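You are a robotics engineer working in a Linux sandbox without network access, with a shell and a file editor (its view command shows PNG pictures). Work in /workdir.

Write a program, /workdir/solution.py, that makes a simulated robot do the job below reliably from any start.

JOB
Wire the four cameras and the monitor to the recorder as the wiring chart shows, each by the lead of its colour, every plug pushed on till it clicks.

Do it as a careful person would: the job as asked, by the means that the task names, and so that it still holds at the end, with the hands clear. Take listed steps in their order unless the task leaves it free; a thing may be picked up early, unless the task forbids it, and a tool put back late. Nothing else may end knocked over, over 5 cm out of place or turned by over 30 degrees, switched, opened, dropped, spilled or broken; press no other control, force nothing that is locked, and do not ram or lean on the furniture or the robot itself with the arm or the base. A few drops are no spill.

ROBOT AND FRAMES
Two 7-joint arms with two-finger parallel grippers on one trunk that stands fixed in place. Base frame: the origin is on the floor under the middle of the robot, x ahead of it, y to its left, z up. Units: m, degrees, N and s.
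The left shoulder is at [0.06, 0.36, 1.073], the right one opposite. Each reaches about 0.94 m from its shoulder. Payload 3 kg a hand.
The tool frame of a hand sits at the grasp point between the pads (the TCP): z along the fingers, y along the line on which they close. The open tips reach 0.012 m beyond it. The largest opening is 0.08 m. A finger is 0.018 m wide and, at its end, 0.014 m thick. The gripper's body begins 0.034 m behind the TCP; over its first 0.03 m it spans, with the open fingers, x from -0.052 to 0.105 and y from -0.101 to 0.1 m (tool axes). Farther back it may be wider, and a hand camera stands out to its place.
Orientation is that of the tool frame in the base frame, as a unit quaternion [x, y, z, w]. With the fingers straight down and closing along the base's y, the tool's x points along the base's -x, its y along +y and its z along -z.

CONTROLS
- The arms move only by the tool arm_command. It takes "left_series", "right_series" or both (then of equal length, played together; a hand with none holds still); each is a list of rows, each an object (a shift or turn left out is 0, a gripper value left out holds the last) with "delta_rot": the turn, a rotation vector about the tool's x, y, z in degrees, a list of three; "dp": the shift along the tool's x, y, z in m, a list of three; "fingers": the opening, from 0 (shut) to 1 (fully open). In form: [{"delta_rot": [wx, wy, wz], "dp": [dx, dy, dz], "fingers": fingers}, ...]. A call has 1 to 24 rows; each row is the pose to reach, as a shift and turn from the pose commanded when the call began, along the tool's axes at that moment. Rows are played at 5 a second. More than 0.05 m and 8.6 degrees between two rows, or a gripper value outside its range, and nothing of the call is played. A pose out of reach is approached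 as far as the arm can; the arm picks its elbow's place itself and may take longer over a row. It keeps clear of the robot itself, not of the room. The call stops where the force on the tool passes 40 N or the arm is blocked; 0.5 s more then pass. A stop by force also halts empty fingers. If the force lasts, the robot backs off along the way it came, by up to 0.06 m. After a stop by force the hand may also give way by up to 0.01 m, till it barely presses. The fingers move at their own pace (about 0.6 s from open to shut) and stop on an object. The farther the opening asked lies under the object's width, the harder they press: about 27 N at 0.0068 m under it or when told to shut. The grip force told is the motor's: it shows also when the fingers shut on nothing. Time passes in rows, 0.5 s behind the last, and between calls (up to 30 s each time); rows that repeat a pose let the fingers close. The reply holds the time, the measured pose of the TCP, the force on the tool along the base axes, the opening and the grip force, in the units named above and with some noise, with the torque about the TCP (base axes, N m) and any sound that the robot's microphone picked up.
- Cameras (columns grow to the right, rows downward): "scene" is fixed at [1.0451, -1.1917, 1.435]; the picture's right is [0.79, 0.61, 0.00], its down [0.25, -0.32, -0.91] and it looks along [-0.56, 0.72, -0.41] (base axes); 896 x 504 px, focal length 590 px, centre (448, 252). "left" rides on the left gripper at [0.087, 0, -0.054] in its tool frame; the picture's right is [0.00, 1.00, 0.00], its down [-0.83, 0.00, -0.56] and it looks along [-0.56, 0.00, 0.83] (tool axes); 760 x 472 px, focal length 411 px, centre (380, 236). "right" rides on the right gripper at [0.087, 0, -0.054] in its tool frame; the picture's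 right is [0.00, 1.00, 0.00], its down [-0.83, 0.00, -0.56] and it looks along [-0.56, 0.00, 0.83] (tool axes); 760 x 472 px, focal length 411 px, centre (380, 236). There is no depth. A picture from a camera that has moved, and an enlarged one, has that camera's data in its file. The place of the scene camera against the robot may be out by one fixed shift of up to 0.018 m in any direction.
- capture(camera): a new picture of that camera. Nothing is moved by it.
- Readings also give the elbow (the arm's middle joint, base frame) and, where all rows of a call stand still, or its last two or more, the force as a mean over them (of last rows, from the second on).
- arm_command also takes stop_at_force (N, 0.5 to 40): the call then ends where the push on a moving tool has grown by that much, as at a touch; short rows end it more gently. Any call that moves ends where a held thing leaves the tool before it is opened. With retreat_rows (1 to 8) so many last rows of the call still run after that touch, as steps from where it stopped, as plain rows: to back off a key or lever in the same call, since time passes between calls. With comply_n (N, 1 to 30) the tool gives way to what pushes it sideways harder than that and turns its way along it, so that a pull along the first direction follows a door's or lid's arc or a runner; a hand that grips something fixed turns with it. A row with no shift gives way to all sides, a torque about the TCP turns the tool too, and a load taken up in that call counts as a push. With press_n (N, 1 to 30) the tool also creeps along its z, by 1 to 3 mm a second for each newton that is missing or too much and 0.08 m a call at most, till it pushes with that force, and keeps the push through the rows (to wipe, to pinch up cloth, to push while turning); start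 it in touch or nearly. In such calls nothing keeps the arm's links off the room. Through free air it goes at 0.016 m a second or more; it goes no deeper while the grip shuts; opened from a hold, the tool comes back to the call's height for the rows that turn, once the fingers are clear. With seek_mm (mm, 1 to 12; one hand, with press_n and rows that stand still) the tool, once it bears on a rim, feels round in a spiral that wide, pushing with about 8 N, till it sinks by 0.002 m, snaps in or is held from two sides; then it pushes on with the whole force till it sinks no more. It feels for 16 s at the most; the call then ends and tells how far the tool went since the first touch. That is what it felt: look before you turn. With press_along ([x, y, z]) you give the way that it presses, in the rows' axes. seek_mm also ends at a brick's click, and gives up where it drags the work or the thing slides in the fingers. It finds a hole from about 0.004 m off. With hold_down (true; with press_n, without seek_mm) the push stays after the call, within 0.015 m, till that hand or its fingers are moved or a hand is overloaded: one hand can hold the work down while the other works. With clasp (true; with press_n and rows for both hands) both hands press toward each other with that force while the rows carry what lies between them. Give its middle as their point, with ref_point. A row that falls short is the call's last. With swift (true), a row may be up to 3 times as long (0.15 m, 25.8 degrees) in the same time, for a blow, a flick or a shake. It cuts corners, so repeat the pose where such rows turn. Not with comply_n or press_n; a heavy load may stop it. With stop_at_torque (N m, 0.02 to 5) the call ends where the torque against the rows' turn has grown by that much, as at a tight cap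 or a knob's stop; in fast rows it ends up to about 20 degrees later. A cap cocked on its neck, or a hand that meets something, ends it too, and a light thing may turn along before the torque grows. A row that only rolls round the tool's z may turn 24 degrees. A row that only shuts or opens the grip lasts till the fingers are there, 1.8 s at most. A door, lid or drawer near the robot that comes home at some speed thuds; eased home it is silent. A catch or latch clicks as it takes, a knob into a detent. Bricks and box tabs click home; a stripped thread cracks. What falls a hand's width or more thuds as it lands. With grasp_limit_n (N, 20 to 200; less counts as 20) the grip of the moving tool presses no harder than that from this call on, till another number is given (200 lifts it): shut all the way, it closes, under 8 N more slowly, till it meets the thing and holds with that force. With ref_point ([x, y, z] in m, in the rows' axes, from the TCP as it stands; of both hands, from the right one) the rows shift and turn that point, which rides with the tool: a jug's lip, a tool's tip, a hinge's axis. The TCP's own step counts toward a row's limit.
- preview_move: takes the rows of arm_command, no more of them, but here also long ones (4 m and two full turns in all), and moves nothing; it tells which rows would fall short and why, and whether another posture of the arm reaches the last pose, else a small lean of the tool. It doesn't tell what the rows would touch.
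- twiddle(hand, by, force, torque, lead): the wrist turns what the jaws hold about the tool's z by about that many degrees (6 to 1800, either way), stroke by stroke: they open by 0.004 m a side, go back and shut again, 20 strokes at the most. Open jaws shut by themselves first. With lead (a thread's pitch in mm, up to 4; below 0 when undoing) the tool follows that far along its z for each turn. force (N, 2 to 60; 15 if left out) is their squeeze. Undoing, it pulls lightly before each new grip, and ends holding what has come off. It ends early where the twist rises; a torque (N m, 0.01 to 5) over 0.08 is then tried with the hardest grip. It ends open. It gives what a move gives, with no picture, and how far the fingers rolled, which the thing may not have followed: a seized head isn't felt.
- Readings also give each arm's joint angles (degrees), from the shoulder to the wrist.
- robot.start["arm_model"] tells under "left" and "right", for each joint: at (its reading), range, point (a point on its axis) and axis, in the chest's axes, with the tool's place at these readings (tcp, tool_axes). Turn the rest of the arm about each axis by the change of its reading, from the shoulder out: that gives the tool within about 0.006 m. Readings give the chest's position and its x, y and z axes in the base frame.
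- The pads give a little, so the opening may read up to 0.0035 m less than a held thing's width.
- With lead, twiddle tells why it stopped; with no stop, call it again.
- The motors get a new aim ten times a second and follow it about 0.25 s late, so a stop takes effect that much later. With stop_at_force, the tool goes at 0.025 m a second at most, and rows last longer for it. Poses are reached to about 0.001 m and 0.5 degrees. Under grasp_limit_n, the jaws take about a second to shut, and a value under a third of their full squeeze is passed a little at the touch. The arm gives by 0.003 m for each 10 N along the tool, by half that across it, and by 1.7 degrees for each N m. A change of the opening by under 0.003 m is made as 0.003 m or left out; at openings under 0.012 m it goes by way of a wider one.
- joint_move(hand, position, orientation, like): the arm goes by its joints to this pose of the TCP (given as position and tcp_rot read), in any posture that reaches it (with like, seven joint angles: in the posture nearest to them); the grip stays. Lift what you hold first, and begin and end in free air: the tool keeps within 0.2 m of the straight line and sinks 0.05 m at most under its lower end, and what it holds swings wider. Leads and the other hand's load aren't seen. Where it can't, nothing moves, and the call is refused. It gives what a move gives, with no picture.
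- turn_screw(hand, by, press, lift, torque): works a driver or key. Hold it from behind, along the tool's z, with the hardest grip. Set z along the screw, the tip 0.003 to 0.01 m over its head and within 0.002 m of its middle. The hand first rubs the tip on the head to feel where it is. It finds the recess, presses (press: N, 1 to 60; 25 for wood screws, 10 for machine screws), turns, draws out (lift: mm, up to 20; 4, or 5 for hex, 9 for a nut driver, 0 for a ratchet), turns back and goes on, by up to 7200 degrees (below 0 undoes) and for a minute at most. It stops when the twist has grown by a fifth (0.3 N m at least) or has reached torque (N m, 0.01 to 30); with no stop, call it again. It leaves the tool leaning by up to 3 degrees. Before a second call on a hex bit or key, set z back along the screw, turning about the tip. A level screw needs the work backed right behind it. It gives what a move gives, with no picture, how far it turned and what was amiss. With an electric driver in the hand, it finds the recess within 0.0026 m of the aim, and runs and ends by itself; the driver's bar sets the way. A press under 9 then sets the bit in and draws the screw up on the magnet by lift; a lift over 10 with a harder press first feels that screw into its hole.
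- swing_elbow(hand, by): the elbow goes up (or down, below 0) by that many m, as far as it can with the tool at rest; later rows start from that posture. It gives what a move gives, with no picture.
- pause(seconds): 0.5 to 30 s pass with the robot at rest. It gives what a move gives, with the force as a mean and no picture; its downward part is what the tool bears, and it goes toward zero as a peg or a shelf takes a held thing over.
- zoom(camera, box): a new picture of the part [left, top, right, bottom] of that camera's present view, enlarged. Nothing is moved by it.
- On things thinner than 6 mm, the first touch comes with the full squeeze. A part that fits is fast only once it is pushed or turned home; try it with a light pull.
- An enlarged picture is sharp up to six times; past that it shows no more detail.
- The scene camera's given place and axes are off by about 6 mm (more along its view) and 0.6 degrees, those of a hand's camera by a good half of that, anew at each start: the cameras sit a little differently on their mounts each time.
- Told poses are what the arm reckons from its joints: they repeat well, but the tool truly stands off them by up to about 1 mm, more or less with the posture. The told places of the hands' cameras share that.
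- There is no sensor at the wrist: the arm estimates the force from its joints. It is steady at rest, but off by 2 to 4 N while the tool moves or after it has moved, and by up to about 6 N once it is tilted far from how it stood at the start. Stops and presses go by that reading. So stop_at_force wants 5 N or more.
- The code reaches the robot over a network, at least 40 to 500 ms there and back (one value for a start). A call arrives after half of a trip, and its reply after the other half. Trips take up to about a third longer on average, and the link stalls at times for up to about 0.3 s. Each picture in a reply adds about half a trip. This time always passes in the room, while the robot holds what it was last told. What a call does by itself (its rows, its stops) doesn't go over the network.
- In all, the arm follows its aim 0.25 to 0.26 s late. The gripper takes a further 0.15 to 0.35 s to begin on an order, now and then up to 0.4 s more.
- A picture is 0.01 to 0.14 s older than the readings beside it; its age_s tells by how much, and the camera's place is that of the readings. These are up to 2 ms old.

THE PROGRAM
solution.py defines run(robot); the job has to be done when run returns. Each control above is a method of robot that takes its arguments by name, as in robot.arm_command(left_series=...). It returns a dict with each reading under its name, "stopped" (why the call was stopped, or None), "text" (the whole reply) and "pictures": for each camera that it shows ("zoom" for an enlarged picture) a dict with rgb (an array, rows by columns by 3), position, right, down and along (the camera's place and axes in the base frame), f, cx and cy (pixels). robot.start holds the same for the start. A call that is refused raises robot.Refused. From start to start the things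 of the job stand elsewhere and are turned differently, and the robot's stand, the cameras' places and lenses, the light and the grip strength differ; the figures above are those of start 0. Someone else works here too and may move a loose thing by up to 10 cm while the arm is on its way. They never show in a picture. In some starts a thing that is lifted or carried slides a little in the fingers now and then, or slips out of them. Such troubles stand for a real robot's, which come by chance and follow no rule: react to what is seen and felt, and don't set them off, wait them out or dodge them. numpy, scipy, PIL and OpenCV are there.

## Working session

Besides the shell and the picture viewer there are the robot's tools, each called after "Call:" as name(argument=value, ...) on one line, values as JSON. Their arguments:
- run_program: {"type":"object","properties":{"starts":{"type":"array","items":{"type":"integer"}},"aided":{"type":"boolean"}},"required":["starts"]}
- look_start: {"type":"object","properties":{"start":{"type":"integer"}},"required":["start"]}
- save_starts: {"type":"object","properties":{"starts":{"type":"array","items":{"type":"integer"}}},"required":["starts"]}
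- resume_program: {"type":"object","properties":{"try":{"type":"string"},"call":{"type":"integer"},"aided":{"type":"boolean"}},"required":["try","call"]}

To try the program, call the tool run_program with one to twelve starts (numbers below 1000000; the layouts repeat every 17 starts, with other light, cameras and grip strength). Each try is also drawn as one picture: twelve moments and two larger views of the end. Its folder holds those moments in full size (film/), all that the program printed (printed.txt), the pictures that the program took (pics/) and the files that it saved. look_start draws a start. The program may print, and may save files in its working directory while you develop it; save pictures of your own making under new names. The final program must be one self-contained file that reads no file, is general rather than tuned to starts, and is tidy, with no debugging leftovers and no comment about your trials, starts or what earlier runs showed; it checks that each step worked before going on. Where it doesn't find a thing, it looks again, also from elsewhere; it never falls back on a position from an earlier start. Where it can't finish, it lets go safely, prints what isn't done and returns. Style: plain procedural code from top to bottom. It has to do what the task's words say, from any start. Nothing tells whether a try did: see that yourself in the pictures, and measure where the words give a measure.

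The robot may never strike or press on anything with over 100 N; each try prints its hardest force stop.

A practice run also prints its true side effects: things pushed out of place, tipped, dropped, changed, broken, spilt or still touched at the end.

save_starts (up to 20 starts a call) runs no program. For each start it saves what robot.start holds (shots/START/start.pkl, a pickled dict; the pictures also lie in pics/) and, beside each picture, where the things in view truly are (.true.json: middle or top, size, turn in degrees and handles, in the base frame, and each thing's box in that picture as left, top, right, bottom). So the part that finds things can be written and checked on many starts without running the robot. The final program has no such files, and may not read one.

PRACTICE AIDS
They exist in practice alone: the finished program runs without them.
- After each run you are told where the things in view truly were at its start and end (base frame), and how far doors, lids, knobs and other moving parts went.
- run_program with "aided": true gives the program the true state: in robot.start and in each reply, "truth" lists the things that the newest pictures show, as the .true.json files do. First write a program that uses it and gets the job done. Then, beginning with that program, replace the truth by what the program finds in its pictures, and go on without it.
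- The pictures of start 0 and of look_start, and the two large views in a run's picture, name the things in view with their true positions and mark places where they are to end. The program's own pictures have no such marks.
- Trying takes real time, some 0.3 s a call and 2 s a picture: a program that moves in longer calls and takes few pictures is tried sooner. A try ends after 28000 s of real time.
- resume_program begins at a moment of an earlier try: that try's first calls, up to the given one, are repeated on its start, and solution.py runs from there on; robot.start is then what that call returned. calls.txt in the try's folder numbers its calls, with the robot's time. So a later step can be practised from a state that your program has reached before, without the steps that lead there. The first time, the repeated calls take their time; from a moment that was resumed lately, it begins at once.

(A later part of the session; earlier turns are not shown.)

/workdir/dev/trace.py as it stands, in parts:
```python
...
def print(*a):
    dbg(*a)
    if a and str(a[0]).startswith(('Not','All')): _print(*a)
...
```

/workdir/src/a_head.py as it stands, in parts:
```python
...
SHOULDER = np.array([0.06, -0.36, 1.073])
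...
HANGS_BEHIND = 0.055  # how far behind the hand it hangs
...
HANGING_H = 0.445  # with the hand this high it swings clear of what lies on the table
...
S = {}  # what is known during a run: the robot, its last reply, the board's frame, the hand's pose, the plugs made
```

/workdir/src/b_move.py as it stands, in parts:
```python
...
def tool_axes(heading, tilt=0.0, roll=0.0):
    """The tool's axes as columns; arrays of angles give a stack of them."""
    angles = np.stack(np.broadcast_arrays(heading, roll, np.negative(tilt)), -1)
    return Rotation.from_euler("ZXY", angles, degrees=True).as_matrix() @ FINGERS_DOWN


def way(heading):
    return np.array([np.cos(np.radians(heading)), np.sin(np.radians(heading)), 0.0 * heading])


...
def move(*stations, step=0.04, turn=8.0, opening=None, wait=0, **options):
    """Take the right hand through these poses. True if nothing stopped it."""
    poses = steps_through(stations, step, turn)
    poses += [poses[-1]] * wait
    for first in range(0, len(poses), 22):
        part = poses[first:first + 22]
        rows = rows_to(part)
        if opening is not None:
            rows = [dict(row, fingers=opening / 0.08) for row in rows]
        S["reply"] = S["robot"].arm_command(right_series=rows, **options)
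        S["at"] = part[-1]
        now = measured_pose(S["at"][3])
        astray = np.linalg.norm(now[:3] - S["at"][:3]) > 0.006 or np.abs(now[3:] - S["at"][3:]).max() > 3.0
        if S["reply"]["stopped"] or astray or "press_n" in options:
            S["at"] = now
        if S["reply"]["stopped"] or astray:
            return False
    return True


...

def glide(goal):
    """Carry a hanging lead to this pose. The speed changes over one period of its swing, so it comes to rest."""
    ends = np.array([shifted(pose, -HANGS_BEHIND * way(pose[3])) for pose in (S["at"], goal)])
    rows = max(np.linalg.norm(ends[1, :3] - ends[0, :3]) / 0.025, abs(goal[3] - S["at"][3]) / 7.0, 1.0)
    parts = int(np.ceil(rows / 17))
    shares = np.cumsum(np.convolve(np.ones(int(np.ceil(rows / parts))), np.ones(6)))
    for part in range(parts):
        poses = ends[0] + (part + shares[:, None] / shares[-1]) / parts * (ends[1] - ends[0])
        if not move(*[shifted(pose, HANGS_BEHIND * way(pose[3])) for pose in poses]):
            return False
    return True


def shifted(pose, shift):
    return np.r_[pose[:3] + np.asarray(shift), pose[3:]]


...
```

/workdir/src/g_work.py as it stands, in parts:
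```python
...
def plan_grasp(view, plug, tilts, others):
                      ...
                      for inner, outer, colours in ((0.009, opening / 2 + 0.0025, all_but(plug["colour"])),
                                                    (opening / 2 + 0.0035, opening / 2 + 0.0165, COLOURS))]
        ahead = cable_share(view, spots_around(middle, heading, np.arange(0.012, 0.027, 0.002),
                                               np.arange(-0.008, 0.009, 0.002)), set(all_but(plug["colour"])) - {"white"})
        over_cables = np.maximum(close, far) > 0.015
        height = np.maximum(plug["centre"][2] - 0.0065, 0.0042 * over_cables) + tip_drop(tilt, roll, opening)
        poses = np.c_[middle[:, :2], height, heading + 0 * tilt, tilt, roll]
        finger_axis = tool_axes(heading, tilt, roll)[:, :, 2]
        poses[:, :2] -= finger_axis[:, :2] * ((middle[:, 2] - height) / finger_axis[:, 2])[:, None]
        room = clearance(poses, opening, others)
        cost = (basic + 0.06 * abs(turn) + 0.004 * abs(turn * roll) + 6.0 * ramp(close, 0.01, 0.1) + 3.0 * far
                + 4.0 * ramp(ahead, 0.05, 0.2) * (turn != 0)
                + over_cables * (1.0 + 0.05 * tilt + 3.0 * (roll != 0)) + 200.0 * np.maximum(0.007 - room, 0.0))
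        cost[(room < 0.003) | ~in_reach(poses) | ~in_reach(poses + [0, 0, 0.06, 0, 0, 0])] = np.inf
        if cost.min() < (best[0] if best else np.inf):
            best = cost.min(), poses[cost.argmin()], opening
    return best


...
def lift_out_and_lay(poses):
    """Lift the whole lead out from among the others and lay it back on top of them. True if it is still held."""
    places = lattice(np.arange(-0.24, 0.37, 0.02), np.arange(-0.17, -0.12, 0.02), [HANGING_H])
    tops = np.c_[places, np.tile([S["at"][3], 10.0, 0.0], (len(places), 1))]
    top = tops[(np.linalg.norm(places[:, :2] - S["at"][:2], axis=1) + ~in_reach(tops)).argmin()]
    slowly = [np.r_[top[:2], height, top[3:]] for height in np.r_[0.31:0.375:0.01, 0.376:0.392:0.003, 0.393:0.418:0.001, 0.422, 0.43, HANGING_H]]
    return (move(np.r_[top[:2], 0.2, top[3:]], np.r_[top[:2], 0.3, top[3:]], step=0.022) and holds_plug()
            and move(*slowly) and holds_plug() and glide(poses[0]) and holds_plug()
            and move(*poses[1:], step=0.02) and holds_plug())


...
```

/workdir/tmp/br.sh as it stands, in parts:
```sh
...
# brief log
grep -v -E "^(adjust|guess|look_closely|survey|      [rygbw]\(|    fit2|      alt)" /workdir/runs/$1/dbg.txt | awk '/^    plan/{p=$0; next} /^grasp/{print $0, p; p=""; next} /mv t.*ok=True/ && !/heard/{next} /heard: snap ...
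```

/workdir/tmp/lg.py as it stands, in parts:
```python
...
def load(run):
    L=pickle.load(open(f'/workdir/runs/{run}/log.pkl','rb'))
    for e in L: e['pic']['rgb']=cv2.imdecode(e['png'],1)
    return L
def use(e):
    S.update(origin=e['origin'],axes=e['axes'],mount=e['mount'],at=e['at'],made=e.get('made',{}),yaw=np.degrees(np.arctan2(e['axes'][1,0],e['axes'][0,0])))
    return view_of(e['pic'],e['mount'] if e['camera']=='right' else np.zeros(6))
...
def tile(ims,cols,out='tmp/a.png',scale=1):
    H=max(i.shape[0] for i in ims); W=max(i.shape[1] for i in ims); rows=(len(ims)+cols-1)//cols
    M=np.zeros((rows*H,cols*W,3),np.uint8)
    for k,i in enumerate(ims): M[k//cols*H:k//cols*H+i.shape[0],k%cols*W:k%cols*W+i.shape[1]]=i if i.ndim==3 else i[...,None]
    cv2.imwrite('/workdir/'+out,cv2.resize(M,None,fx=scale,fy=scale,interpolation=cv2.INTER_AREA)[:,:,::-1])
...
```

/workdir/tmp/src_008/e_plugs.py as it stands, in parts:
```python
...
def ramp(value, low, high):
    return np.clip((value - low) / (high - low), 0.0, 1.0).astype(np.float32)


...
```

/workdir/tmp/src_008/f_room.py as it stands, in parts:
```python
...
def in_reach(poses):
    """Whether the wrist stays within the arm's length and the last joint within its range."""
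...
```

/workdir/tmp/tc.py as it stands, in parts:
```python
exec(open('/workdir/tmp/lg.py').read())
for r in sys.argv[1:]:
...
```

```bash
cd /workdir && show(){ awk -v a=$2 -v b=$3 '{ if (match($0,/t=[0-9.]+/)) t=substr($0,RSTART+2,RLENGTH-2)+0; if (t>=a && t<=b) print }' runs/$1/dbg.txt | grep -v -E "^(adjust|survey|      [rygbw]\()" | sed 's/cpu=[0-9.]* //' | cut -c1-${4:-260}; }; declare -f show > tmp/show.sh; show 013_start34 50 66; echo; show 013_start34 566 625; echo; show 013_start35 85 100; echo; show 013_start26 275 320
```

```text
look_closely t=54 pic13: yellow[0.3361 -0.0640 0.0080] hd0 p0 s1.00 m0.94
    plan 4.2 [0.3308 -0.0676 0.0199 30.2 21.0 7.0] turn 30 open 0.038
    fit2 yellow[0.3363 -0.0640 0.0071] hd-0 p-0 s1.00 m0.89
    plan 4.2 [0.3311 -0.0676 0.0200 29.7 21.0 7.0] turn 30 open 0.038
    mv t=60.2 ok=True goal[0.3311 -0.0676 0.0200 29.7 21.0 7.0] meas[0.3313 -0.0673 0.0196 29.7 21.2 7.1] F=[-0.4, 0.3, 0.1] w=0.0382  
    mv t=61.4 ok=False goal[0.3311 -0.0676 0.0200 29.7 21.0 7.0] meas[0.3314 -0.0661 0.0262 29.9 21.4 7.2] F=[-1.4, 1.2, 3.9] w=0.0 stops so far: 1, the hardest at 40 N | stopped in row 1 (right hand): the force on the tool passed its limit at 40 N (the readin
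    mv t=62.5 ok=True goal[0.3314 -0.0661 0.0262 29.9 21.4 7.2] meas[0.3312 -0.0663 0.0251 29.9 21.4 7.2] F=[-0.8, -1.3, -0.1] w=0.0379 stops so far: 1, the hardest at 40 N 
grasp t=62 pic14: None
    mv t=63.7 ok=True goal[0.3314 -0.0661 0.1200 29.9 21.4 7.2] meas[0.3317 -0.0658 0.1184 29.9 21.4 7.2] F=[0.1, 0.0, 0.9] w=0.0379 stops so far: 1, the hardest at 40 N 

    mv t=566.3 ok=True goal[0.2266 -0.2467 0.0149 -9.8 10.0 0.0] meas[0.2266 -0.2468 0.0154 -10.0 10.0 0.3] F=[-1.3, -0.2, 2.5] w=0.0269 stops so far: 1, the hardest at 40 N 
    mv t=567.4 ok=True goal[0.2266 -0.2467 0.0149 -9.8 10.0 0.0] meas[0.2267 -0.2468 0.0154 -9.5 10.1 0.4] F=[-1.7, -0.6, 2.0] w=0.0158 stops so far: 1, the hardest at 40 N 
    mv t=568.6 ok=True goal[0.2167 -0.2450 0.0649 -9.8 10.0 0.0] meas[0.2169 -0.2450 0.0649 -9.5 10.2 0.3] F=[-0.3, -0.5, -0.7] w=0.0158 stops so far: 1, the hardest at 40 N 
grasp t=569 pic74: [-0.0020 0.0000 0.0073 10.0]
    mv t=573.3 ok=True goal[0.1500 -0.0532 0.0404 90.0 10.0 0.0] meas[0.1496 -0.0528 0.0410 90.1 10.2 -0.5] F=[-1.1, -1.1, 2.8] w=0.0139 stops so far: 1, the hardest at 40 N 
fit_held_plug t=573 pic75: [0.0085 -0.0003 0.0098 8.0] m0.37 truth inhand [0.0021 0.0001 0.0141] tilt 133 (hand tilt 10.2)
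push_on t=573 pic75: False
    mv t=577.1 ok=True goal[0.1700 -0.1800 0.0349 90.0 8.0 0.0] meas[0.1700 -0.1801 0.0367 90.1 8.1 -0.3] F=[-1.3, 0.6, 3.8] w=0.0139 stops so far: 1, the hardest at 40 N 
    mv t=578.5 ok=False goal[0.1700 -0.1800 0.0199 90.0 8.0 0.0] meas[0.1698 -0.1786 0.0317 90.0 8.0 -0.4] F=[1.3, -0.2, 4.0] w=0.0139 stops so far: 1, the hardest at 40 N | stopped in row 4 (right hand): the force on the tool changed by as much as was asked; 
    mv t=579.6 ok=True goal[0.1698 -0.1786 0.0317 90.0 8.0 -0.4] meas[0.1699 -0.1798 0.0305 90.1 8.0 -0.2] F=[-0.6, 0.0, 1.1] w=0.0269 stops so far: 1, the hardest at 40 N 
    mv t=580.8 ok=True goal[0.1698 -0.1786 0.0717 90.0 8.0 -0.4] meas[0.1695 -0.1800 0.0704 90.1 8.0 -0.2] F=[-1.5, -0.4, 1.3] w=0.0269 stops so far: 1, the hardest at 40 N 
put_down t=581 pic75: done
    mv t=581.7 ok=True goal[0.1698 -0.1786 0.1200 90.0 8.0 -0.4] meas[0.1695 -0.1800 0.1187 90.0 8.0 -0.4] F=[0.6, -0.2, 1.9] w=0.0269 stops so far: 1, the hardest at 40 N 
    mv t=584.1 ok=True goal[0.0500 -0.1900 0.4000 90.0 -10.0 0.0] meas[0.0499 -0.1926 0.3990 89.7 -9.7 0.0] F=[-1.9, -1.7, 1.2] w=0.0797 stops so far: 1, the hardest at 40 N 
choose_step t=584 pic76: =========== push red(0.176,-0.175)>None:-10.6 hd66 
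      alt unplug red(-0.074,-0.015)>CH 1 LAY:-6.0 take red(0.176,-0.175)>GATE:-6.0
    mv t=590.1 ok=True goal[0.1454 -0.1616 0.1397 156.1 -10.0 0.0] meas[0.1452 -0.1633 0.1380 156.4 -9.8 -0.1] F=[-1.9, 1.3, 1.0] w=0.0274 stops so far: 1, the hardest at 40 N 
look_closely t=590 pic77: red[0.1768 -0.1757 0.0080] hd67 p0 s0.98 m0.89
    push plan 1.7 [0.1378 -0.1996 0.0130 156.5 0.0 0.0] -> [0.1772 -0.2168 0.0130 156.5 0.0 0.0]
    mv t=591.9 ok=True goal[0.1378 -0.1996 0.0830 156.5 0.0 0.0] meas[0.1376 -0.2011 0.0810 156.4 -0.1 0.1] F=[-0.7, -2.4, 1.5] w=0.0 stops so far: 1, the hardest at 40 N 
    mv t=593.2 ok=True goal[0.1378 -0.1996 0.0290 156.5 0.0 0.0] meas[0.1376 -0.2012 0.0275 156.4 0.1 0.1] F=[-0.9, 0.7, -0.2] w=0.0 stops so far: 1, the hardest at 40 N 
    mv t=594.2 ok=True goal[0.1378 -0.1996 0.0290 156.5 0.0 0.0] meas[0.1381 -0.1999 0.0293 156.4 -0.1 0.1] F=[-0.1, -1.0, 1.9] w=0.0 stops so far: 1, the hardest at 40 N 
    mv t=595.5 ok=True goal[0.1378 -0.1996 0.0130 156.5 0.0 0.0] meas[0.1376 -0.1994 0.0136 156.4 -0.1 0.1] F=[-0.2, -0.7, 0.4] w=0.0 stops so far: 1, the hardest at 40 N 
    mv t=597.1 ok=True goal[0.1772 -0.2168 0.0130 156.5 0.0 0.0] meas[0.1768 -0.2171 0.0135 156.8 0.1 0.1] F=[-0.3, -0.7, 1.3] w=0.0 stops so far: 1, the hardest at 40 N 
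    mv t=598.5 ok=True goal[0.1699 -0.2136 0.0730 156.5 0.0 0.0] meas[0.1700 -0.2138 0.0734 156.8 -0.0 0.0] F=[0.6, -1.1, 0.2] w=0.0 stops so far: 1, the hardest at 40 N 
push_aside t=598 pic77: True
    mv t=599.4 ok=True goal[0.1699 -0.2136 0.1200 156.5 0.0 0.0] meas[0.1696 -0.2135 0.1198 156.8 -0.1 0.1] F=[-0.3, -1.1, -0.7] w=0.0 stops so far: 1, the hardest at 40 N 
    mv t=602.2 ok=True goal[0.0500 -0.1900 0.4000 90.0 -10.0 0.0] meas[0.0499 -0.1906 0.4003 90.2 -9.7 -0.0] F=[-0.3, -1.3, 1.9] w=0.0799 stops so far: 1, the hardest at 40 N 
choose_step t=602 pic78: =========== take red(0.226,-0.242)>GATE:-12.0 hd18 
      alt unplug red(-0.074,-0.015)>CH 1 LAY:-6.0
    mv t=608.5 ok=True goal[0.2577 -0.2312 0.1397 18.0 -10.0 0.0] meas[0.2576 -0.2309 0.1397 18.1 -9.9 0.1] F=[-0.9, -0.1, 0.4] w=0.0269 stops so far: 1, the hardest at 40 N 
look_closely t=608 pic79: red[0.2122 -0.2693 0.0080] hd11 p0 s1.00 m0.83
    plan 0.0 [0.2090 -0.2699 0.0149 10.6 10.0 0.0] turn 0 open 0.027
    mv t=611.1 ok=True goal[0.2090 -0.2699 0.0649 10.6 10.0 0.0] meas[0.2093 -0.2695 0.0654 10.7 10.3 0.2] F=[-0.1, 1.5, 2.3] w=0.0269 stops so far: 1, the hardest at 40 N 
    fit2 red[0.2128 -0.2701 0.0029] hd10 p-1 s1.00 m0.41
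grasp t=611 pic80: None
    mv t=612.3 ok=True goal[0.2090 -0.2699 0.1200 10.6 10.0 0.0] meas[0.2090 -0.2699 0.1203 10.7 10.2 0.1] F=[0.2, -0.2, 1.6] w=0.0269 stops so far: 1, the hardest at 40 N 
    mv t=615.5 ok=True goal[0.0500 -0.1900 0.4000 90.0 -10.0 0.0] meas[0.0500 -0.1910 0.4002 90.3 -9.8 -0.1] F=[-1.1, -0.4, 1.8] w=0.0799 stops so far: 1, the hardest at 40 N 
choose_step t=616 pic81: =========== take red(0.205,-0.279)>GATE:-15.0 hd7 
      alt unplug red(-0.074,-0.015)>CH 1 LAY:-6.0
    mv t=621.7 ok=True goal[0.2385 -0.2748 0.1397 7.2 -10.0 0.0] meas[0.2386 -0.2747 0.1398 7.5 -10.2 -0.0] F=[-0.9, -0.2, 1.4] w=0.0271 stops so far: 1, the hardest at 40 N 
look_closely t=622 pic82: red[0.2050 -0.2786 0.0080] hd7 p0 s1.00 m0.88
    plan 0.0 [0.2018 -0.2790 0.0149 7.0 10.0 0.0] turn 0 open 0.027
    mv t=624.2 ok=True goal[0.2018 -0.2790 0.0649 7.0 10.0 0.0] meas[0.2021 -0.2790 0.0649 7.2 10.0 0.1] F=[0.4, -0.1, 1.4] w=0.0271 stops so far: 1, the hardest at 40 N 
    fit2 red[0.2052 -0.2786 0.0070] hd7 p-1 s1.00 m0.87
    plan 0.0 [0.2021 -0.2790 0.0149 6.9 10.0 0.0] turn 0 open 0.027

    mv t=89.3 ok=True goal[0.2800 -0.1300 0.4450 -6.5 10.0 0.0] meas[0.2805 -0.1277 0.4451 -6.8 10.0 -0.4] F=[0.3, -2.5, 1.5] w=0.0163 head pan, tilt: [-2.2, 47.7] 
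    mv t=92.0 ok=False goal[0.2311 -0.0652 0.4450 83.6 10.0 0.0] meas[0.2704 -0.0894 0.4441 34.6 9.9 -0.1] F=[-0.5, -1.8, 0.6] w=0.0163 right hand out of reach, approached as far as the arm can: row 9 (row 9: the arm is stretched; short by 0.005 m and 3.0 degr
lift_out_and_lay t=92 pic15: False
    mv t=96.8 ok=True goal[0.2104 -0.1000 0.0309 90.0 10.0 0.0] meas[0.2098 -0.1002 0.0307 90.2 9.9 -0.1] F=[-0.1, -0.8, 1.6] w=0.0163 head pan, tilt: [-2.2, 47.7] 
    mv t=98.3 ok=False goal[0.2104 -0.1000 0.0159 90.0 10.0 0.0] meas[0.2099 -0.1000 0.0248 90.3 9.9 -0.0] F=[-1.5, -2.3, -0.8] w=0.0156 head pan, tilt: [-2.2, 47.7] | stopped in row 4 (right hand): the force on the tool changed by as much as was asked; the co
    mv t=99.4 ok=True goal[0.2099 -0.1000 0.0248 90.3 9.9 -0.0] meas[0.2107 -0.1007 0.0260 90.3 9.9 -0.0] F=[-1.1, -2.2, -0.1] w=0.0266 head pan, tilt: [-2.2, 47.7] 

    mv t=280.7 ok=True goal[-0.1828 -0.0435 0.0203 117.7 18.0 -7.0] meas[-0.1834 -0.0431 0.0207 118.1 17.9 -6.7] F=[0.9, -1.4, -0.4] w=0.0483  
    mv t=281.9 ok=False goal[-0.1828 -0.0435 0.0203 117.7 18.0 -7.0] meas[-0.1831 -0.0424 0.0264 118.0 18.2 -6.8] F=[-1.0, -2.8, 9.4] w=0.0  [28.3, 50.6, 18.8, 100.1, -39.0, 14.9, 0.4]
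grasp t=284 pic35: None
choose_step t=288 pic36: =========== push blue(0.205,-0.035)>None:12.9 hd9 
      alt take blue(-0.190,-0.031)>YARD LAY:14.3 push blue(-0.190,-0.031)>None:20.3 take white(-0.253,-0.185)>MONITOR LAY:20.7 take white(0.171,-0.205)>MONITOR:21.7
look_closely t=295 pic37: blue[0.2057 -0.0359 0.0080] hd7 p0 s1.00 m0.86
    push plan 2.9 [0.1719 -0.0236 0.0146 76.6 12.0 0.0] -> [0.1539 -0.0995 0.0146 76.6 12.0 0.0]
    mv t=296.8 ok=True goal[0.1686 -0.0378 0.0831 76.6 12.0 0.0] meas[0.1679 -0.0380 0.0775 76.7 11.9 -0.0] F=[0.1, -1.0, -1.4] w=0.0  
    mv t=298.2 ok=False goal[0.1712 -0.0269 0.0303 76.6 12.0 0.0] meas[0.1712 -0.0273 0.0241 76.7 11.9 -0.0] F=[0.3, -0.5, -0.6] w=0.0  [9.1, 62.9, 16.7, 71.5, -19.7, 36.5, -1.4]
push_aside t=298 pic37: False
choose_step t=302 pic38: =========== take blue(-0.190,-0.031)>YARD LAY:14.3 hd141 [ 0.15 -0.11]
      alt push blue(0.206,-0.036)>None:15.9 push blue(-0.190,-0.031)>None:20.1 take white(-0.253,-0.185)>MONITOR LAY:20.7 take white(0.171,-0.206)>MONITOR:21.7
look_closely t=310 pic39: blue[-0.1906 -0.0297 0.0080] hd141 p0 s1.00 m0.83
    plan None
grasp t=310 pic39: None
choose_step t=314 pic40: =========== push blue(0.206,-0.035)>None:15.7 hd9 
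      alt take blue(-0.190,-0.031)>YARD LAY:17.3 take white(-0.253,-0.185)>MONITOR LAY:20.6 take white(0.171,-0.205)>MONITOR:21.7 push blue(-0.190,-0.031)>None:23.0
```

```bash
cd /workdir && cat > tmp/pp.py <<'E'
# pp.py cols scale run:k,k,k ...
exec(open('/workdir/tmp/lg.py').read())
ims=[]
for arg in sys.argv[3:]:
    r,ks=arg.split(':'); L=load(r)
    for k in ks.split(','):
        im=L[int(k)]['pic']['rgb'].copy(); cv2.putText(im,f"{r[-2:]}#{k} t{L[int(k)]['t']:.0f}",(5,25),0,0.8,(255,0,255),2); ims.append(im)
tile(ims,int(sys.argv[1]),scale=float(sys.argv[2]))
E
python tmp/pp.py 3 0.66 013_start34:13,14,15,74,75,76,79,80,81
```

```text
(no output)
```

View /workdir/tmp/a.png

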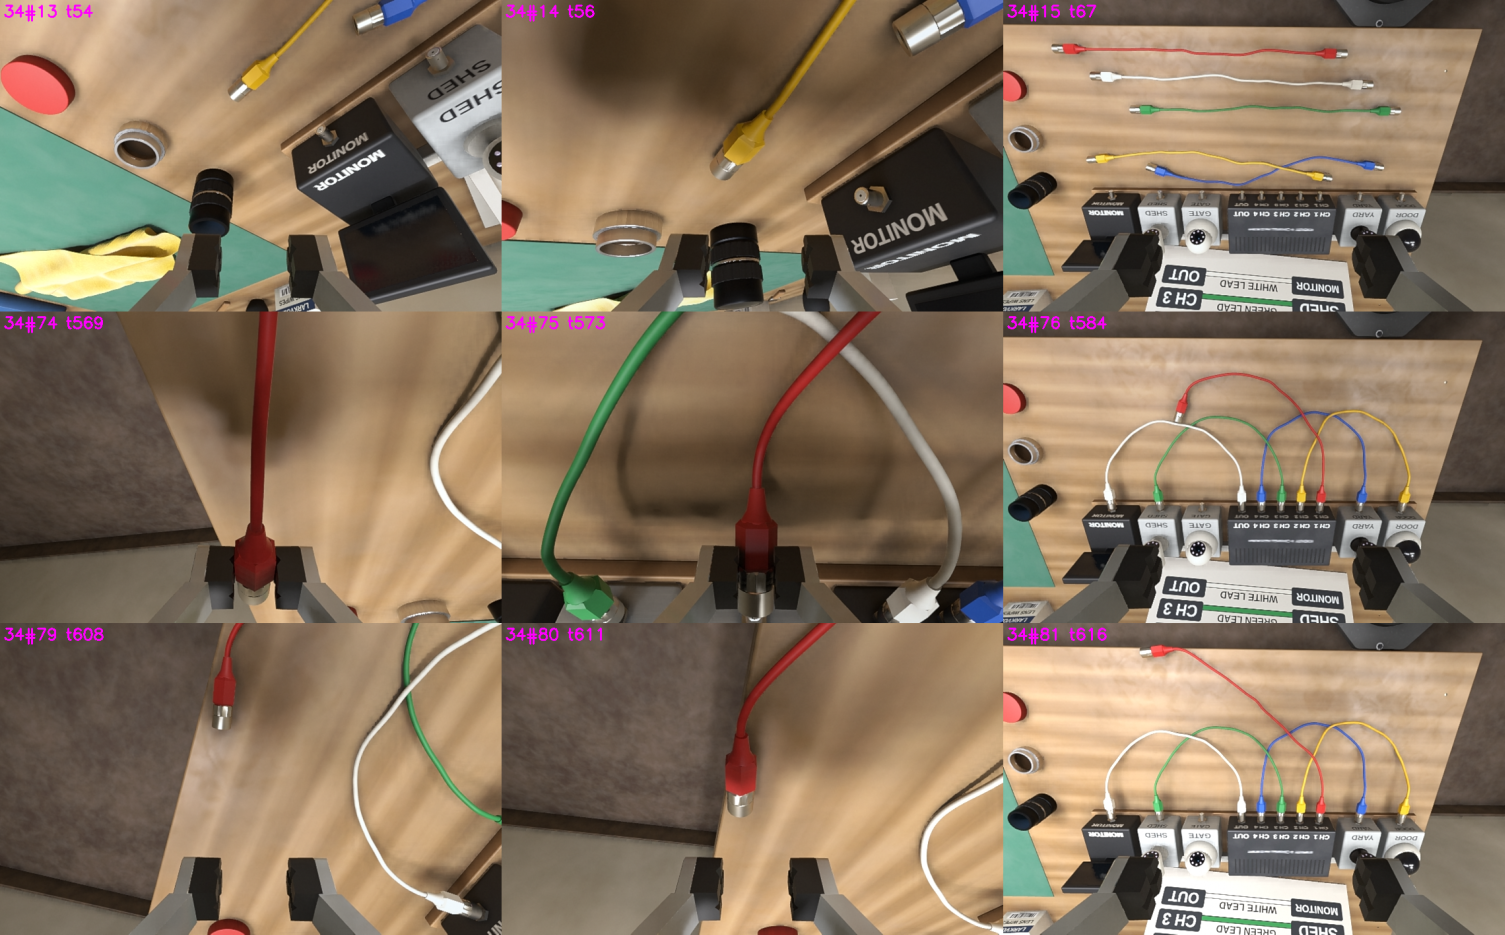

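```bash
cd /workdir && . tmp/show.sh; show 013_start34 165 215 420 | grep -E "grasp|fit_held|first touch|plan|CAUGHT"; echo; show 013_start26 628 695 420 | grep -E "grasp|fit_held|first touch|plan|CAUGHT|ok=False"; grep -h "out of reach" runs/013*/dbg.txt | head -2 | cut -c150-; python tmp/pp.py 3 0.66 013_start34:26,27,28,29 013_start26:84,85
```

```text
    plan 6.3 [0.1517 -0.1545 0.0171 -25.1 6.0 0.0] turn -18 open 0.031
    plan 6.4 [0.1520 -0.1547 0.0171 -25.6 6.0 0.0] turn -18 open 0.031
grasp t=174 pic27: [-0.0057 0.0000 0.0097 6.0]
fit_held_plug t=180 pic28: [-0.0042 -0.0003 0.0112 6.0] m0.64 truth inhand [-0.0030 -0.0004 0.0105] tilt 90 (hand tilt 6.0)
    mv t=193.9 ok=False goal[0.0367 -0.0373 0.0442 90.0 6.0 0.0] meas[0.0376 -0.0204 0.0444 91.8 4.7 -0.2] F=[0.4, 1.9, 0.6] w=0.0154 the right tool went since the first touch: [0.0037, 0.0023, 0.0009] | stops so far: 1, the hardest at 40 N | stopped in row 3 (right hand): it sank and bears again, or is held from two sides; the commanded pose is now the measured one [13.5, 57.6, 23.2, 78.4, -25.9, 44.6, -2.8]
fit_held_plug t=196 pic29: [-0.0027 -0.0003 0.0097 8.0] m0.67 truth inhand [-0.0030 0.0001 0.0094] tilt 88 (hand tilt 5.6)
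    mv t=206.3 ok=False goal[0.0367 -0.0360 0.0453 90.0 8.0 0.0] meas[0.0369 -0.0171 0.0440 90.9 5.3 0.7] F=[-2.3, -2.5, 3.4] w=0.0139 the right tool went since the first touch: [0.0052, 0.0049, 0.0009] | heard: snap | stops so far: 1, the hardest at 40 N | stopped in row 3 (right hand): it sank and bears again, or is held from two sides; the commanded pose is now the measured one [13.6, 58.0, 23.2, 77.8, -24.8, 44.2

grasp t=629 pic83: [-0.0019 0.0000 0.0087 18.0]
fit_held_plug t=656 pic84: [-0.0039 -0.0010 0.0110 18.0] m0.68 truth inhand [-0.0017 0.0012 0.0096] tilt 90 (hand tilt 17.9)
    mv t=677.9 ok=False goal[-0.1510 -0.0391 0.0427 90.0 18.0 0.0] meas[-0.1505 -0.0226 0.0442 90.8 17.0 -1.4] F=[-12.5, 1.1, -11.4] w=0.0159 the right tool went since the first touch: [0.0029, 0.002, 0.0017] [13.9, 56.6, 35.7, 92.8, -58.8, 31.0, 35.4]
    mv t=679.3 ok=False goal[-0.1505 -0.0426 0.0442 90.8 17.0 -1.4] meas[-0.1438 -0.0393 0.0495 89.9 17.9 -1.8] F=[0.0, 0.0, -1.7] w=0.0159  [12.8, 53.2, 34.5, 97.7, -60.6, 28.1, 38.9]
fit_held_plug t=680 pic85: [-0.0024 -0.0010 0.0115 22.0] m0.65 truth inhand [-0.0012 0.0008 0.0109] tilt 87 (hand tilt 18.2)
t of reach, approached as far as the arm can: row 9 (row 9: the arm is stretched; short by 0.005 m and 3.0 degrees) | head pan, tilt: [-2.2, 47.7] [13.1, 53.0, 4.5, 22.3, -8.0, 95.8, 24.5]
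```

View /workdir/tmp/a.png

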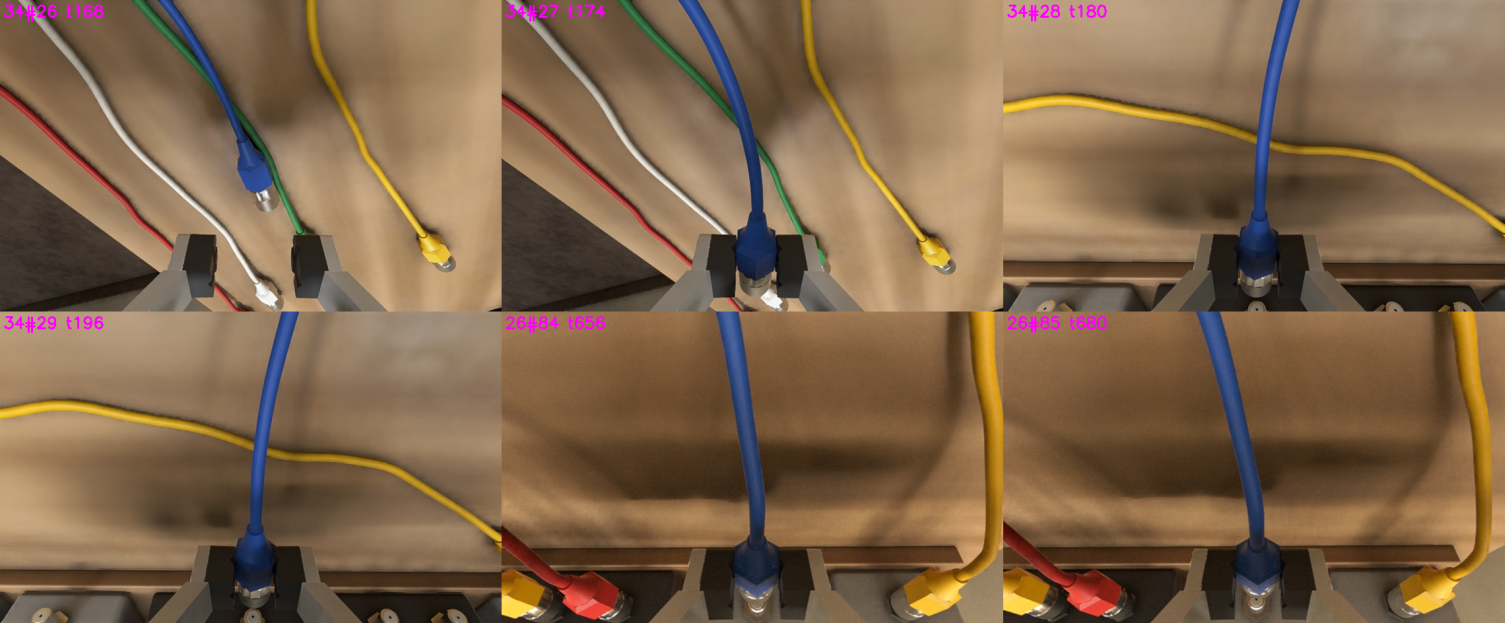

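```bash
cd /workdir && cat > tmp/sub.py <<'E'
def sub(p,a,b):
    s=open(p).read(); assert s.count(a)==1,(p,a,s.count(a)); open(p,'w').write(s.replace(a,b))
g='/workdir/src/g_work.py'; z='/workdir/src/z_run.py'; bm='/workdir/src/b_move.py'; ep='/workdir/src/e_plugs.py'; fr='/workdir/src/f_room.py'; ah='/workdir/src/a_head.py'; db='/workdir/src/d_board.py'
E
python - <<'E'
exec(open('tmp/sub.py').read())
sub(g,'''        poses[:, :2] -= finger_axis[:, :2] * ((middle[:, 2] - height) / finger_axis[:, 2])[:, None]
''','''        depth = (middle[:, 2] - height) / finger_axis[:, 2]
        poses[:, :2] -= finger_axis[:, :2] * depth[:, None]
''')
sub(g,'''        cost = (basic + 0.06 * abs(turn) + 0.004 * abs(turn * roll) + 6.0 * ramp(close, 0.01, 0.1) + 3.0 * far
                + 4.0 * ramp(ahead, 0.05, 0.2) * (turn != 0)
''','''        cost = (basic + abs(turn) * (0.06 + 0.02 * np.abs(roll) + 40.0 * np.maximum(depth - 0.0085, 0.0))
                + 6.0 * ramp(close, 0.01, 0.1) + 3.0 * far + 4.0 * ramp(ahead, 0.05, 0.2) * (turn != 0)
''')
sub(g,'''    top = tops[(np.linalg.norm(places[:, :2] - S["at"][:2], axis=1) + ~in_reach(tops)).argmin()]
    slowly = [np.r_[top[:2], height, top[3:]] for height in np.r_[0.31:0.375:0.01, 0.376:0.392:0.003, 0.393:0.418:0.001, 0.422, 0.43, HANGING_H]]
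''','''    too_far = [not in_reach(along_glide(top, poses[0], np.linspace(0.0, 0.9, 10))).all() for top in tops]
    top = tops[(np.linalg.norm(places[:, :2] - S["at"][:2], axis=1) + too_far).argmin()]
    heights = np.r_[0.31:0.375:0.01, 0.376:0.392:0.003, 0.393:0.418:0.001, 0.422, 0.43, HANGING_H]
    slowly = [np.r_[top[:2], height, top[3:]] for height in heights]
''')
s=open(bm).read(); a=s.index("def glide"); b=s.index("def shifted")
open(bm,'w').write(s[:a]+'''def along_glide(start, goal, shares):
    """The hand's poses at these shares of the way on which a hanging lead goes straight."""
    first, last = [shifted(pose, -HANGS_BEHIND * way(pose[3])) for pose in (start, goal)]
    return np.array([shifted(pose, HANGS_BEHIND * way(pose[3])) for pose in first + shares[:, None] * (last - first)])


def glide(goal):
    """Carry a hanging lead to this pose. The speed changes over one period of its swing, so it comes to rest."""
    start = S["at"]
    length = np.linalg.norm(goal[:3] - start[:3] - HANGS_BEHIND * (way(goal[3]) - way(start[3])))
    rows = max(length / 0.025, abs(goal[3] - start[3]) / 7.0, 1.0)
    parts = int(np.ceil(rows / 17))
    shares = np.cumsum(np.convolve(np.ones(int(np.ceil(rows / parts))), np.ones(6)))
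    return all(move(*along_glide(start, goal, (part + shares / shares[-1]) / parts)) for part in range(parts))


'''+s[b:])
sub(bm,'''        if S["reply"]["stopped"] or astray or "press_n" in options:
''','''        held_off = np.linalg.norm(S["reply"]["right_contact_force"]) > 6.0
        if S["reply"]["stopped"] or "press_n" in options or (astray and not held_off):
''')
E
python - <<'E'
exec(open('/workdir/tmp/lg.py').read())
L=load('013_start35'); use(L[12])
for p in ([0.28,-0.13,0.445,-6.5,10,0],[0.2704,-0.0894,0.445,34.6,10,0],[0.275,-0.1,0.445,20,10,0]):
    poses=np.array([p]); finger_axis = tool_axes(*poses[:, 3:].T)[:, :, 2] @ S["axes"].T
    flange = S["origin"] + poses[:, :3] @ S["axes"].T - 0.207 * finger_axis - SHOULDER
    along = (flange * finger_axis).sum(1); print(np.hypot(np.linalg.norm(flange - along[:, None] * finger_axis, axis=1) - 0.088, along))
E
./mk.sh dev/log.py dev/trace.py
```

```text
[0.71031604]
[0.71888657]
[0.71769367]
```

Call:
run_program(starts=[37,38,39,40,25,27], aided=true)

```text
start 37: the program ran to its end; ended at 1064 s after 400 calls; force stops 0; side effects: none; picture: runs/014_start37/film.png
truly, at the start (base frame, m): yellow patch lead middle [0.718, -0.133, 0.745]; yellow patch plug middle [0.577, -0.094, 0.751], turned 135.0 degrees; yellow patch plug middle [0.819, -0.307, 0.748], turned -151.0 degrees; blue patch lead middle [0.68, 0.016, 0.743]; blue patch plug middle [0.548, 0.179, 0.748], turned 62.0 degrees; blue patch plug middle [0.813, -0.147, 0.748], turned 59.0 degrees; red patch lead middle [0.608, -0.102, 0.744]; red patch plug middle [0.424, 0.0, 0.748], turned -101.0 degrees; red patch plug middle [0.791, -0.204, 0.748], turned 6.0 degrees; green patch lead middle [0.578, 0.013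, 0.744]; green patch plug middle [0.408, 0.132, 0.748], turned 67.0 degrees; green patch plug middle [0.766, -0.066, 0.748], turned -78.0 degrees; white patch lead middle [0.485, -0.034, 0.743]; white patch plug middle [0.341, 0.119, 0.748], turned 34.0 degrees; white patch plug middle [0.629, -0.186, 0.748], turned 38.0 degrees; wiring chart middle [0.886, 0.25, 0.873], turned -43.0 degrees
truly, at the end (base frame, m): yellow patch lead middle [0.465, 0.122, 0.755]; yellow patch plug middle [0.612, 0.119, 0.772], turned 135.0 degrees; yellow patch plug middle [0.475, 0.256, 0.774], turned 135.0 degrees; blue patch lead middle [0.523, 0.062, 0.754]; blue patch plug middle [0.664, 0.067, 0.774], turned 135.0 degrees; blue patch plug middle [0.532, 0.2, 0.774], turned -45.0 degrees; red patch lead middle [0.593, -0.002, 0.758]; red patch plug middle [0.585, 0.146, 0.775], turned -46.0 degrees; red patch plug middle [0.744, -0.013, 0.774], turned -45.0 degrees; green patch lead middle [0.653, -0.057, 0.755]; green patch plug middle [0.8, -0.069, 0.774], turned 169.0 degrees; green patch plug middle [0.638, 0.093, 0.776], turned 135.0 degrees; white patch lead middle [0.715, -0.114, 0.755]; white patch plug middle [0.866, -0.134, 0.774], turned -40.0 degrees; white patch plug middle [0.69, 0.041, 0.773], turned -58.0 degrees
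All ten plugs are home.

start 38: the program ran to its end; ended at 572 s after 277 calls; force stops 0; side effects: none; picture: runs/014_start38/film.png
truly, at the start (base frame, m): yellow patch lead middle [0.723, -0.111, 0.743]; yellow patch plug middle [0.535, -0.016, 0.748], turned 87.0 degrees; yellow patch plug middle [0.909, -0.208, 0.748], turned 150.0 degrees; blue patch lead middle [0.689, -0.014, 0.743]; blue patch plug middle [0.545, 0.139, 0.748], turned -7.0 degrees; blue patch plug middle [0.841, -0.158, 0.749], turned 62.0 degrees; red patch lead middle [0.603, -0.192, 0.743]; red patch plug middle [0.448, -0.05, 0.748], turned 38.0 degrees; red patch plug middle [0.757, -0.334, 0.748], turned 38.0 degrees; green patch lead middle [0.718, -0.076, 0.745]; green patch plug middle [0.615, 0.105, 0.748], turned 6.0 degrees; green patch plug middle [0.81, -0.264, 0.748], turned 37.0 degrees; white patch lead middle [0.524, -0.066, 0.743]; white patch plug middle [0.382, 0.088, 0.748], turned 35.0 degrees; white patch plug middle [0.666, -0.221, 0.748], turned 36.0 degrees; wiring chart middle [0.844, 0.277, 0.873], turned -46.0 degrees
truly, at the end (base frame, m): yellow patch lead middle [0.509, 0.078, 0.754]; yellow patch plug middle [0.511, 0.22, 0.772], turned 49.0 degrees; yellow patch plug middle [0.647, 0.084, 0.775], turned -19.0 degrees; blue patch lead middle [0.557, 0.028, 0.755]; blue patch plug middle [0.567, 0.164, 0.774], turned -150.0 degrees; blue patch plug middle [0.698, 0.033, 0.771], turned -99.0 degrees; red patch lead middle [0.631, -0.039, 0.761]; red patch plug middle [0.621, 0.11, 0.774], turned -153.0 degrees; red patch plug middle [0.78, -0.048, 0.775], turned 28.0 degrees; green patch lead middle [0.685, -0.09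, 0.753]; green patch plug middle [0.673, 0.058, 0.774], turned 135.0 degrees; green patch plug middle [0.836, -0.105, 0.774], turned -22.0 degrees; white patch lead middle [0.751, -0.148, 0.755]; white patch plug middle [0.901, -0.17, 0.774], turned -51.0 degrees; white patch plug middle [0.726, 0.006, 0.774], turned -9.0 degrees
All ten plugs are home.

start 39: the program ran to its end; ended at 776 s after 356 calls; force stops 0; side effects: none; picture: runs/014_start39/film.png
truly, at the start (base frame, m): yellow patch lead middle [0.752, -0.12, 0.743]; yellow patch plug middle [0.639, 0.058, 0.748], turned -148.0 degrees; yellow patch plug middle [0.868, -0.295, 0.748], turned 34.0 degrees; blue patch lead middle [0.677, 0.001, 0.743]; blue patch plug middle [0.539, 0.159, 0.748], turned 44.0 degrees; blue patch plug middle [0.814, -0.158, 0.748], turned 49.0 degrees; red patch lead middle [0.554, -0.146, 0.743]; red patch plug middle [0.398, -0.005, 0.748], turned 37.0 degrees; red patch plug middle [0.708, -0.289, 0.748], turned 38.0 degrees; green patch lead middle [0.578, 0.009, 0.743]; green patch plug middle [0.447, 0.173, 0.748], turned 30.0 degrees; green patch plug middle [0.71, -0.155, 0.748], turned 31.0 degrees; white patch lead middle [0.571, -0.054, 0.743]; white patch plug middle [0.441, 0.111, 0.748], turned 30.0 degrees; white patch plug middle [0.701, -0.219, 0.748], turned 30.0 degrees; wiring chart middle [0.884, 0.266, 0.873], turned -51.0 degrees
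truly, at the end (base frame, m): yellow patch lead middle [0.507, 0.078, 0.754]; yellow patch plug middle [0.511, 0.221, 0.773], turned -42.0 degrees; yellow patch plug middle [0.647, 0.084, 0.774], turned -44.0 degrees; blue patch lead middle [0.558, 0.029, 0.756]; blue patch plug middle [0.567, 0.164, 0.774], turned 137.0 degrees; blue patch plug middle [0.699, 0.032, 0.774], turned -44.0 degrees; red patch lead middle [0.63, -0.038, 0.761]; red patch plug middle [0.621, 0.11, 0.774], turned 155.0 degrees; red patch plug middle [0.78, -0.048, 0.774], turned -32.0 degrees; green patch lead middle [0.684, -0.091, 0.756]; green patch plug middle [0.673, 0.058, 0.774], turned -154.0 degrees; green patch plug middle [0.836, -0.105, 0.774], turned -34.0 degrees; white patch lead middle [0.75, -0.148, 0.755]; white patch plug middle [0.901, -0.17, 0.774], turned -48.0 degrees; white patch plug middle [0.726, 0.006, 0.773], turned 159.0 degrees
All ten plugs are home.

start 40: the program ran to its end; ended at 709 s after 300 calls; force stops 0; side effects: none; picture: runs/014_start40/film.png
truly, at the start (base frame, m): yellow patch lead middle [0.589, 0.002, 0.743]; yellow patch plug middle [0.441, 0.151, 0.748], turned 31.0 degrees; yellow patch plug middle [0.738, -0.146, 0.748], turned 32.0 degrees; blue patch lead middle [0.585, 0.159, 0.743]; blue patch plug middle [0.432, 0.304, 0.748], turned 32.0 degrees; blue patch plug middle [0.737, 0.015, 0.748], turned 33.0 degrees; red patch lead middle [0.599, -0.096, 0.743]; red patch plug middle [0.456, 0.057, 0.748], turned 31.0 degrees; red patch plug middle [0.742, -0.249, 0.748], turned 11.0 degrees; green patch lead middle [0.509, 0.109, 0.743]; green patch plug middle [0.363, 0.26, 0.748], turned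 37.0 degrees; green patch plug middle [0.656, -0.041, 0.748], turned 37.0 degrees; white patch lead middle [0.509, -0.004, 0.744]; white patch plug middle [0.346, 0.128, 0.748], turned 29.0 degrees; white patch plug middle [0.676, -0.131, 0.748], turned 23.0 degrees; wiring chart middle [0.933, 0.275, 0.873], turned -41.0 degrees
truly, at the end (base frame, m): yellow patch lead middle [0.47, 0.185, 0.753]; yellow patch plug middle [0.612, 0.19, 0.774], turned 136.0 degrees; yellow patch plug middle [0.475, 0.327, 0.772], turned -103.0 degrees; blue patch lead middle [0.526, 0.13, 0.754]; blue patch plug middle [0.532, 0.27, 0.773], turned -12.0 degrees; blue patch plug middle [0.664, 0.138, 0.774], turned 134.0 degrees; red patch lead middle [0.594, 0.068, 0.762]; red patch plug middle [0.586, 0.216, 0.774], turned -11.0 degrees; red patch plug middle [0.744, 0.058, 0.775], turned 76.0 degrees; green patch lead middle [0.651, 0.015, 0.753]; green patch plug middle [0.8, 0.001, 0.773], turned 114.0 degrees; green patch plug middle [0.638, 0.164, 0.771], turned 149.0 degrees; white patch lead middle [0.717, -0.043, 0.755]; white patch plug middle [0.866, -0.064, 0.774], turned -45.0 degrees; white patch plug middle [0.69, 0.112, 0.774], turned 133.0 degrees
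All ten plugs are home.

start 25: the program ran to its end; ended at 688 s after 327 calls; force stops 0; side effects: none; picture: runs/014_start25/film.png
truly, at the start (base frame, m): yellow patch lead middle [0.665, -0.116, 0.743]; yellow patch plug middle [0.512, 0.027, 0.748], turned 35.0 degrees; yellow patch plug middle [0.819, -0.259, 0.748], turned 36.0 degrees; blue patch lead middle [0.7, -0.083, 0.743]; blue patch plug middle [0.541, 0.055, 0.748], turned 36.0 degrees; blue patch plug middle [0.858, -0.221, 0.748], turned 36.0 degrees; red patch lead middle [0.539, -0.116, 0.743]; red patch plug middle [0.39, 0.032, 0.748], turned 35.0 degrees; red patch plug middle [0.689, -0.264, 0.748], turned 36.0 degrees; green patch lead middle [0.529, -0.013, 0.743]; green patch plug middle [0.361, 0.114, 0.748], turned 38.0 degrees; green patch plug middle [0.698, -0.138, 0.748], turned 40.0 degrees; white patch lead middle [0.59, 0.041, 0.743]; white patch plug middle [0.419, 0.163, 0.748], turned 46.0 degrees; white patch plug middle [0.761, -0.081, 0.748], turned 47.0 degrees
truly, at the end (base frame, m): yellow patch lead middle [0.506, 0.08, 0.755]; yellow patch plug middle [0.647, 0.084, 0.775], turned 179.0 degrees; yellow patch plug middle [0.511, 0.221, 0.774], turned -58.0 degrees; blue patch lead middle [0.562, 0.025, 0.753]; blue patch plug middle [0.567, 0.164, 0.774], turned 114.0 degrees; blue patch plug middle [0.7, 0.031, 0.774], turned 58.0 degrees; red patch lead middle [0.631, -0.039, 0.759]; red patch plug middle [0.621, 0.11, 0.774], turned 144.0 degrees; red patch plug middle [0.779, -0.048, 0.774], turned -40.0 degrees; green patch lead middle [0.684, -0.091, 0.756]; green patch plug middle [0.673, 0.058, 0.774], turned 165.0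 degrees; green patch plug middle [0.836, -0.105, 0.774], turned 112.0 degrees; white patch lead middle [0.75, -0.149, 0.752]; white patch plug middle [0.901, -0.17, 0.774], turned -45.0 degrees; white patch plug middle [0.726, 0.005, 0.773], turned 142.0 degrees
All ten plugs are home.

start 27: the program ran to its end; ended at 658 s after 295 calls; force stops 0; side effects: none; picture: runs/014_start27/film.png
truly, at the start (base frame, m): yellow patch lead middle [0.696, 0.001, 0.743]; yellow patch plug middle [0.549, 0.151, 0.748], turned 31.0 degrees; yellow patch plug middle [0.843, -0.149, 0.748], turned 32.0 degrees; blue patch lead middle [0.707, -0.088, 0.744]; blue patch plug middle [0.551, 0.052, 0.748], turned -104.0 degrees; blue patch plug middle [0.863, -0.229, 0.748], turned 25.0 degrees; red patch lead middle [0.617, -0.214, 0.743]; red patch plug middle [0.476, -0.059, 0.748], turned 33.0 degrees; red patch plug middle [0.758, -0.37, 0.748], turned 33.0 degrees; green patch lead middle [0.576, 0.025, 0.743]; green patch plug middle [0.406, 0.149, 0.748], turned 68.0 degrees; green patch plug middle [0.747, -0.097, 0.748], turned 76.0 degrees; white patch lead middle [0.541, -0.103, 0.743]; white patch plug middle [0.391, 0.044, 0.748], turned 38.0 degrees; white patch plug middle [0.691, -0.249, 0.748], turned 39.0 degrees; wiring chart middle [0.975, 0.193, 0.873], turned -45.0 degrees
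truly, at the end (base frame, m): yellow patch lead middle [0.506, 0.08, 0.755]; yellow patch plug middle [0.511, 0.221, 0.774], turned -164.0 degrees; yellow patch plug middle [0.647, 0.084, 0.774], turned -46.0 degrees; blue patch lead middle [0.559, 0.027, 0.755]; blue patch plug middle [0.567, 0.164, 0.775], turned -81.0 degrees; blue patch plug middle [0.7, 0.032, 0.773], turned 167.0 degrees; red patch lead middle [0.631, -0.039, 0.759]; red patch plug middle [0.621, 0.11, 0.774], turned 176.0 degrees; red patch plug middle [0.78, -0.048, 0.774], turned -33.0 degrees; green patch lead middle [0.687, -0.092, 0.754]; green patch plug middle [0.674, 0.058, 0.774], turned -41.0 degrees; green patch plug middle [0.836, -0.105, 0.774], turned -1.0 degrees; white patch lead middle [0.749, -0.148, 0.754]; white patch plug middle [0.726, 0.006, 0.773], turned 3.0 degrees; white patch plug middle [0.901, -0.17, 0.775], turned 118.0 degrees
All ten plugs are home.
```

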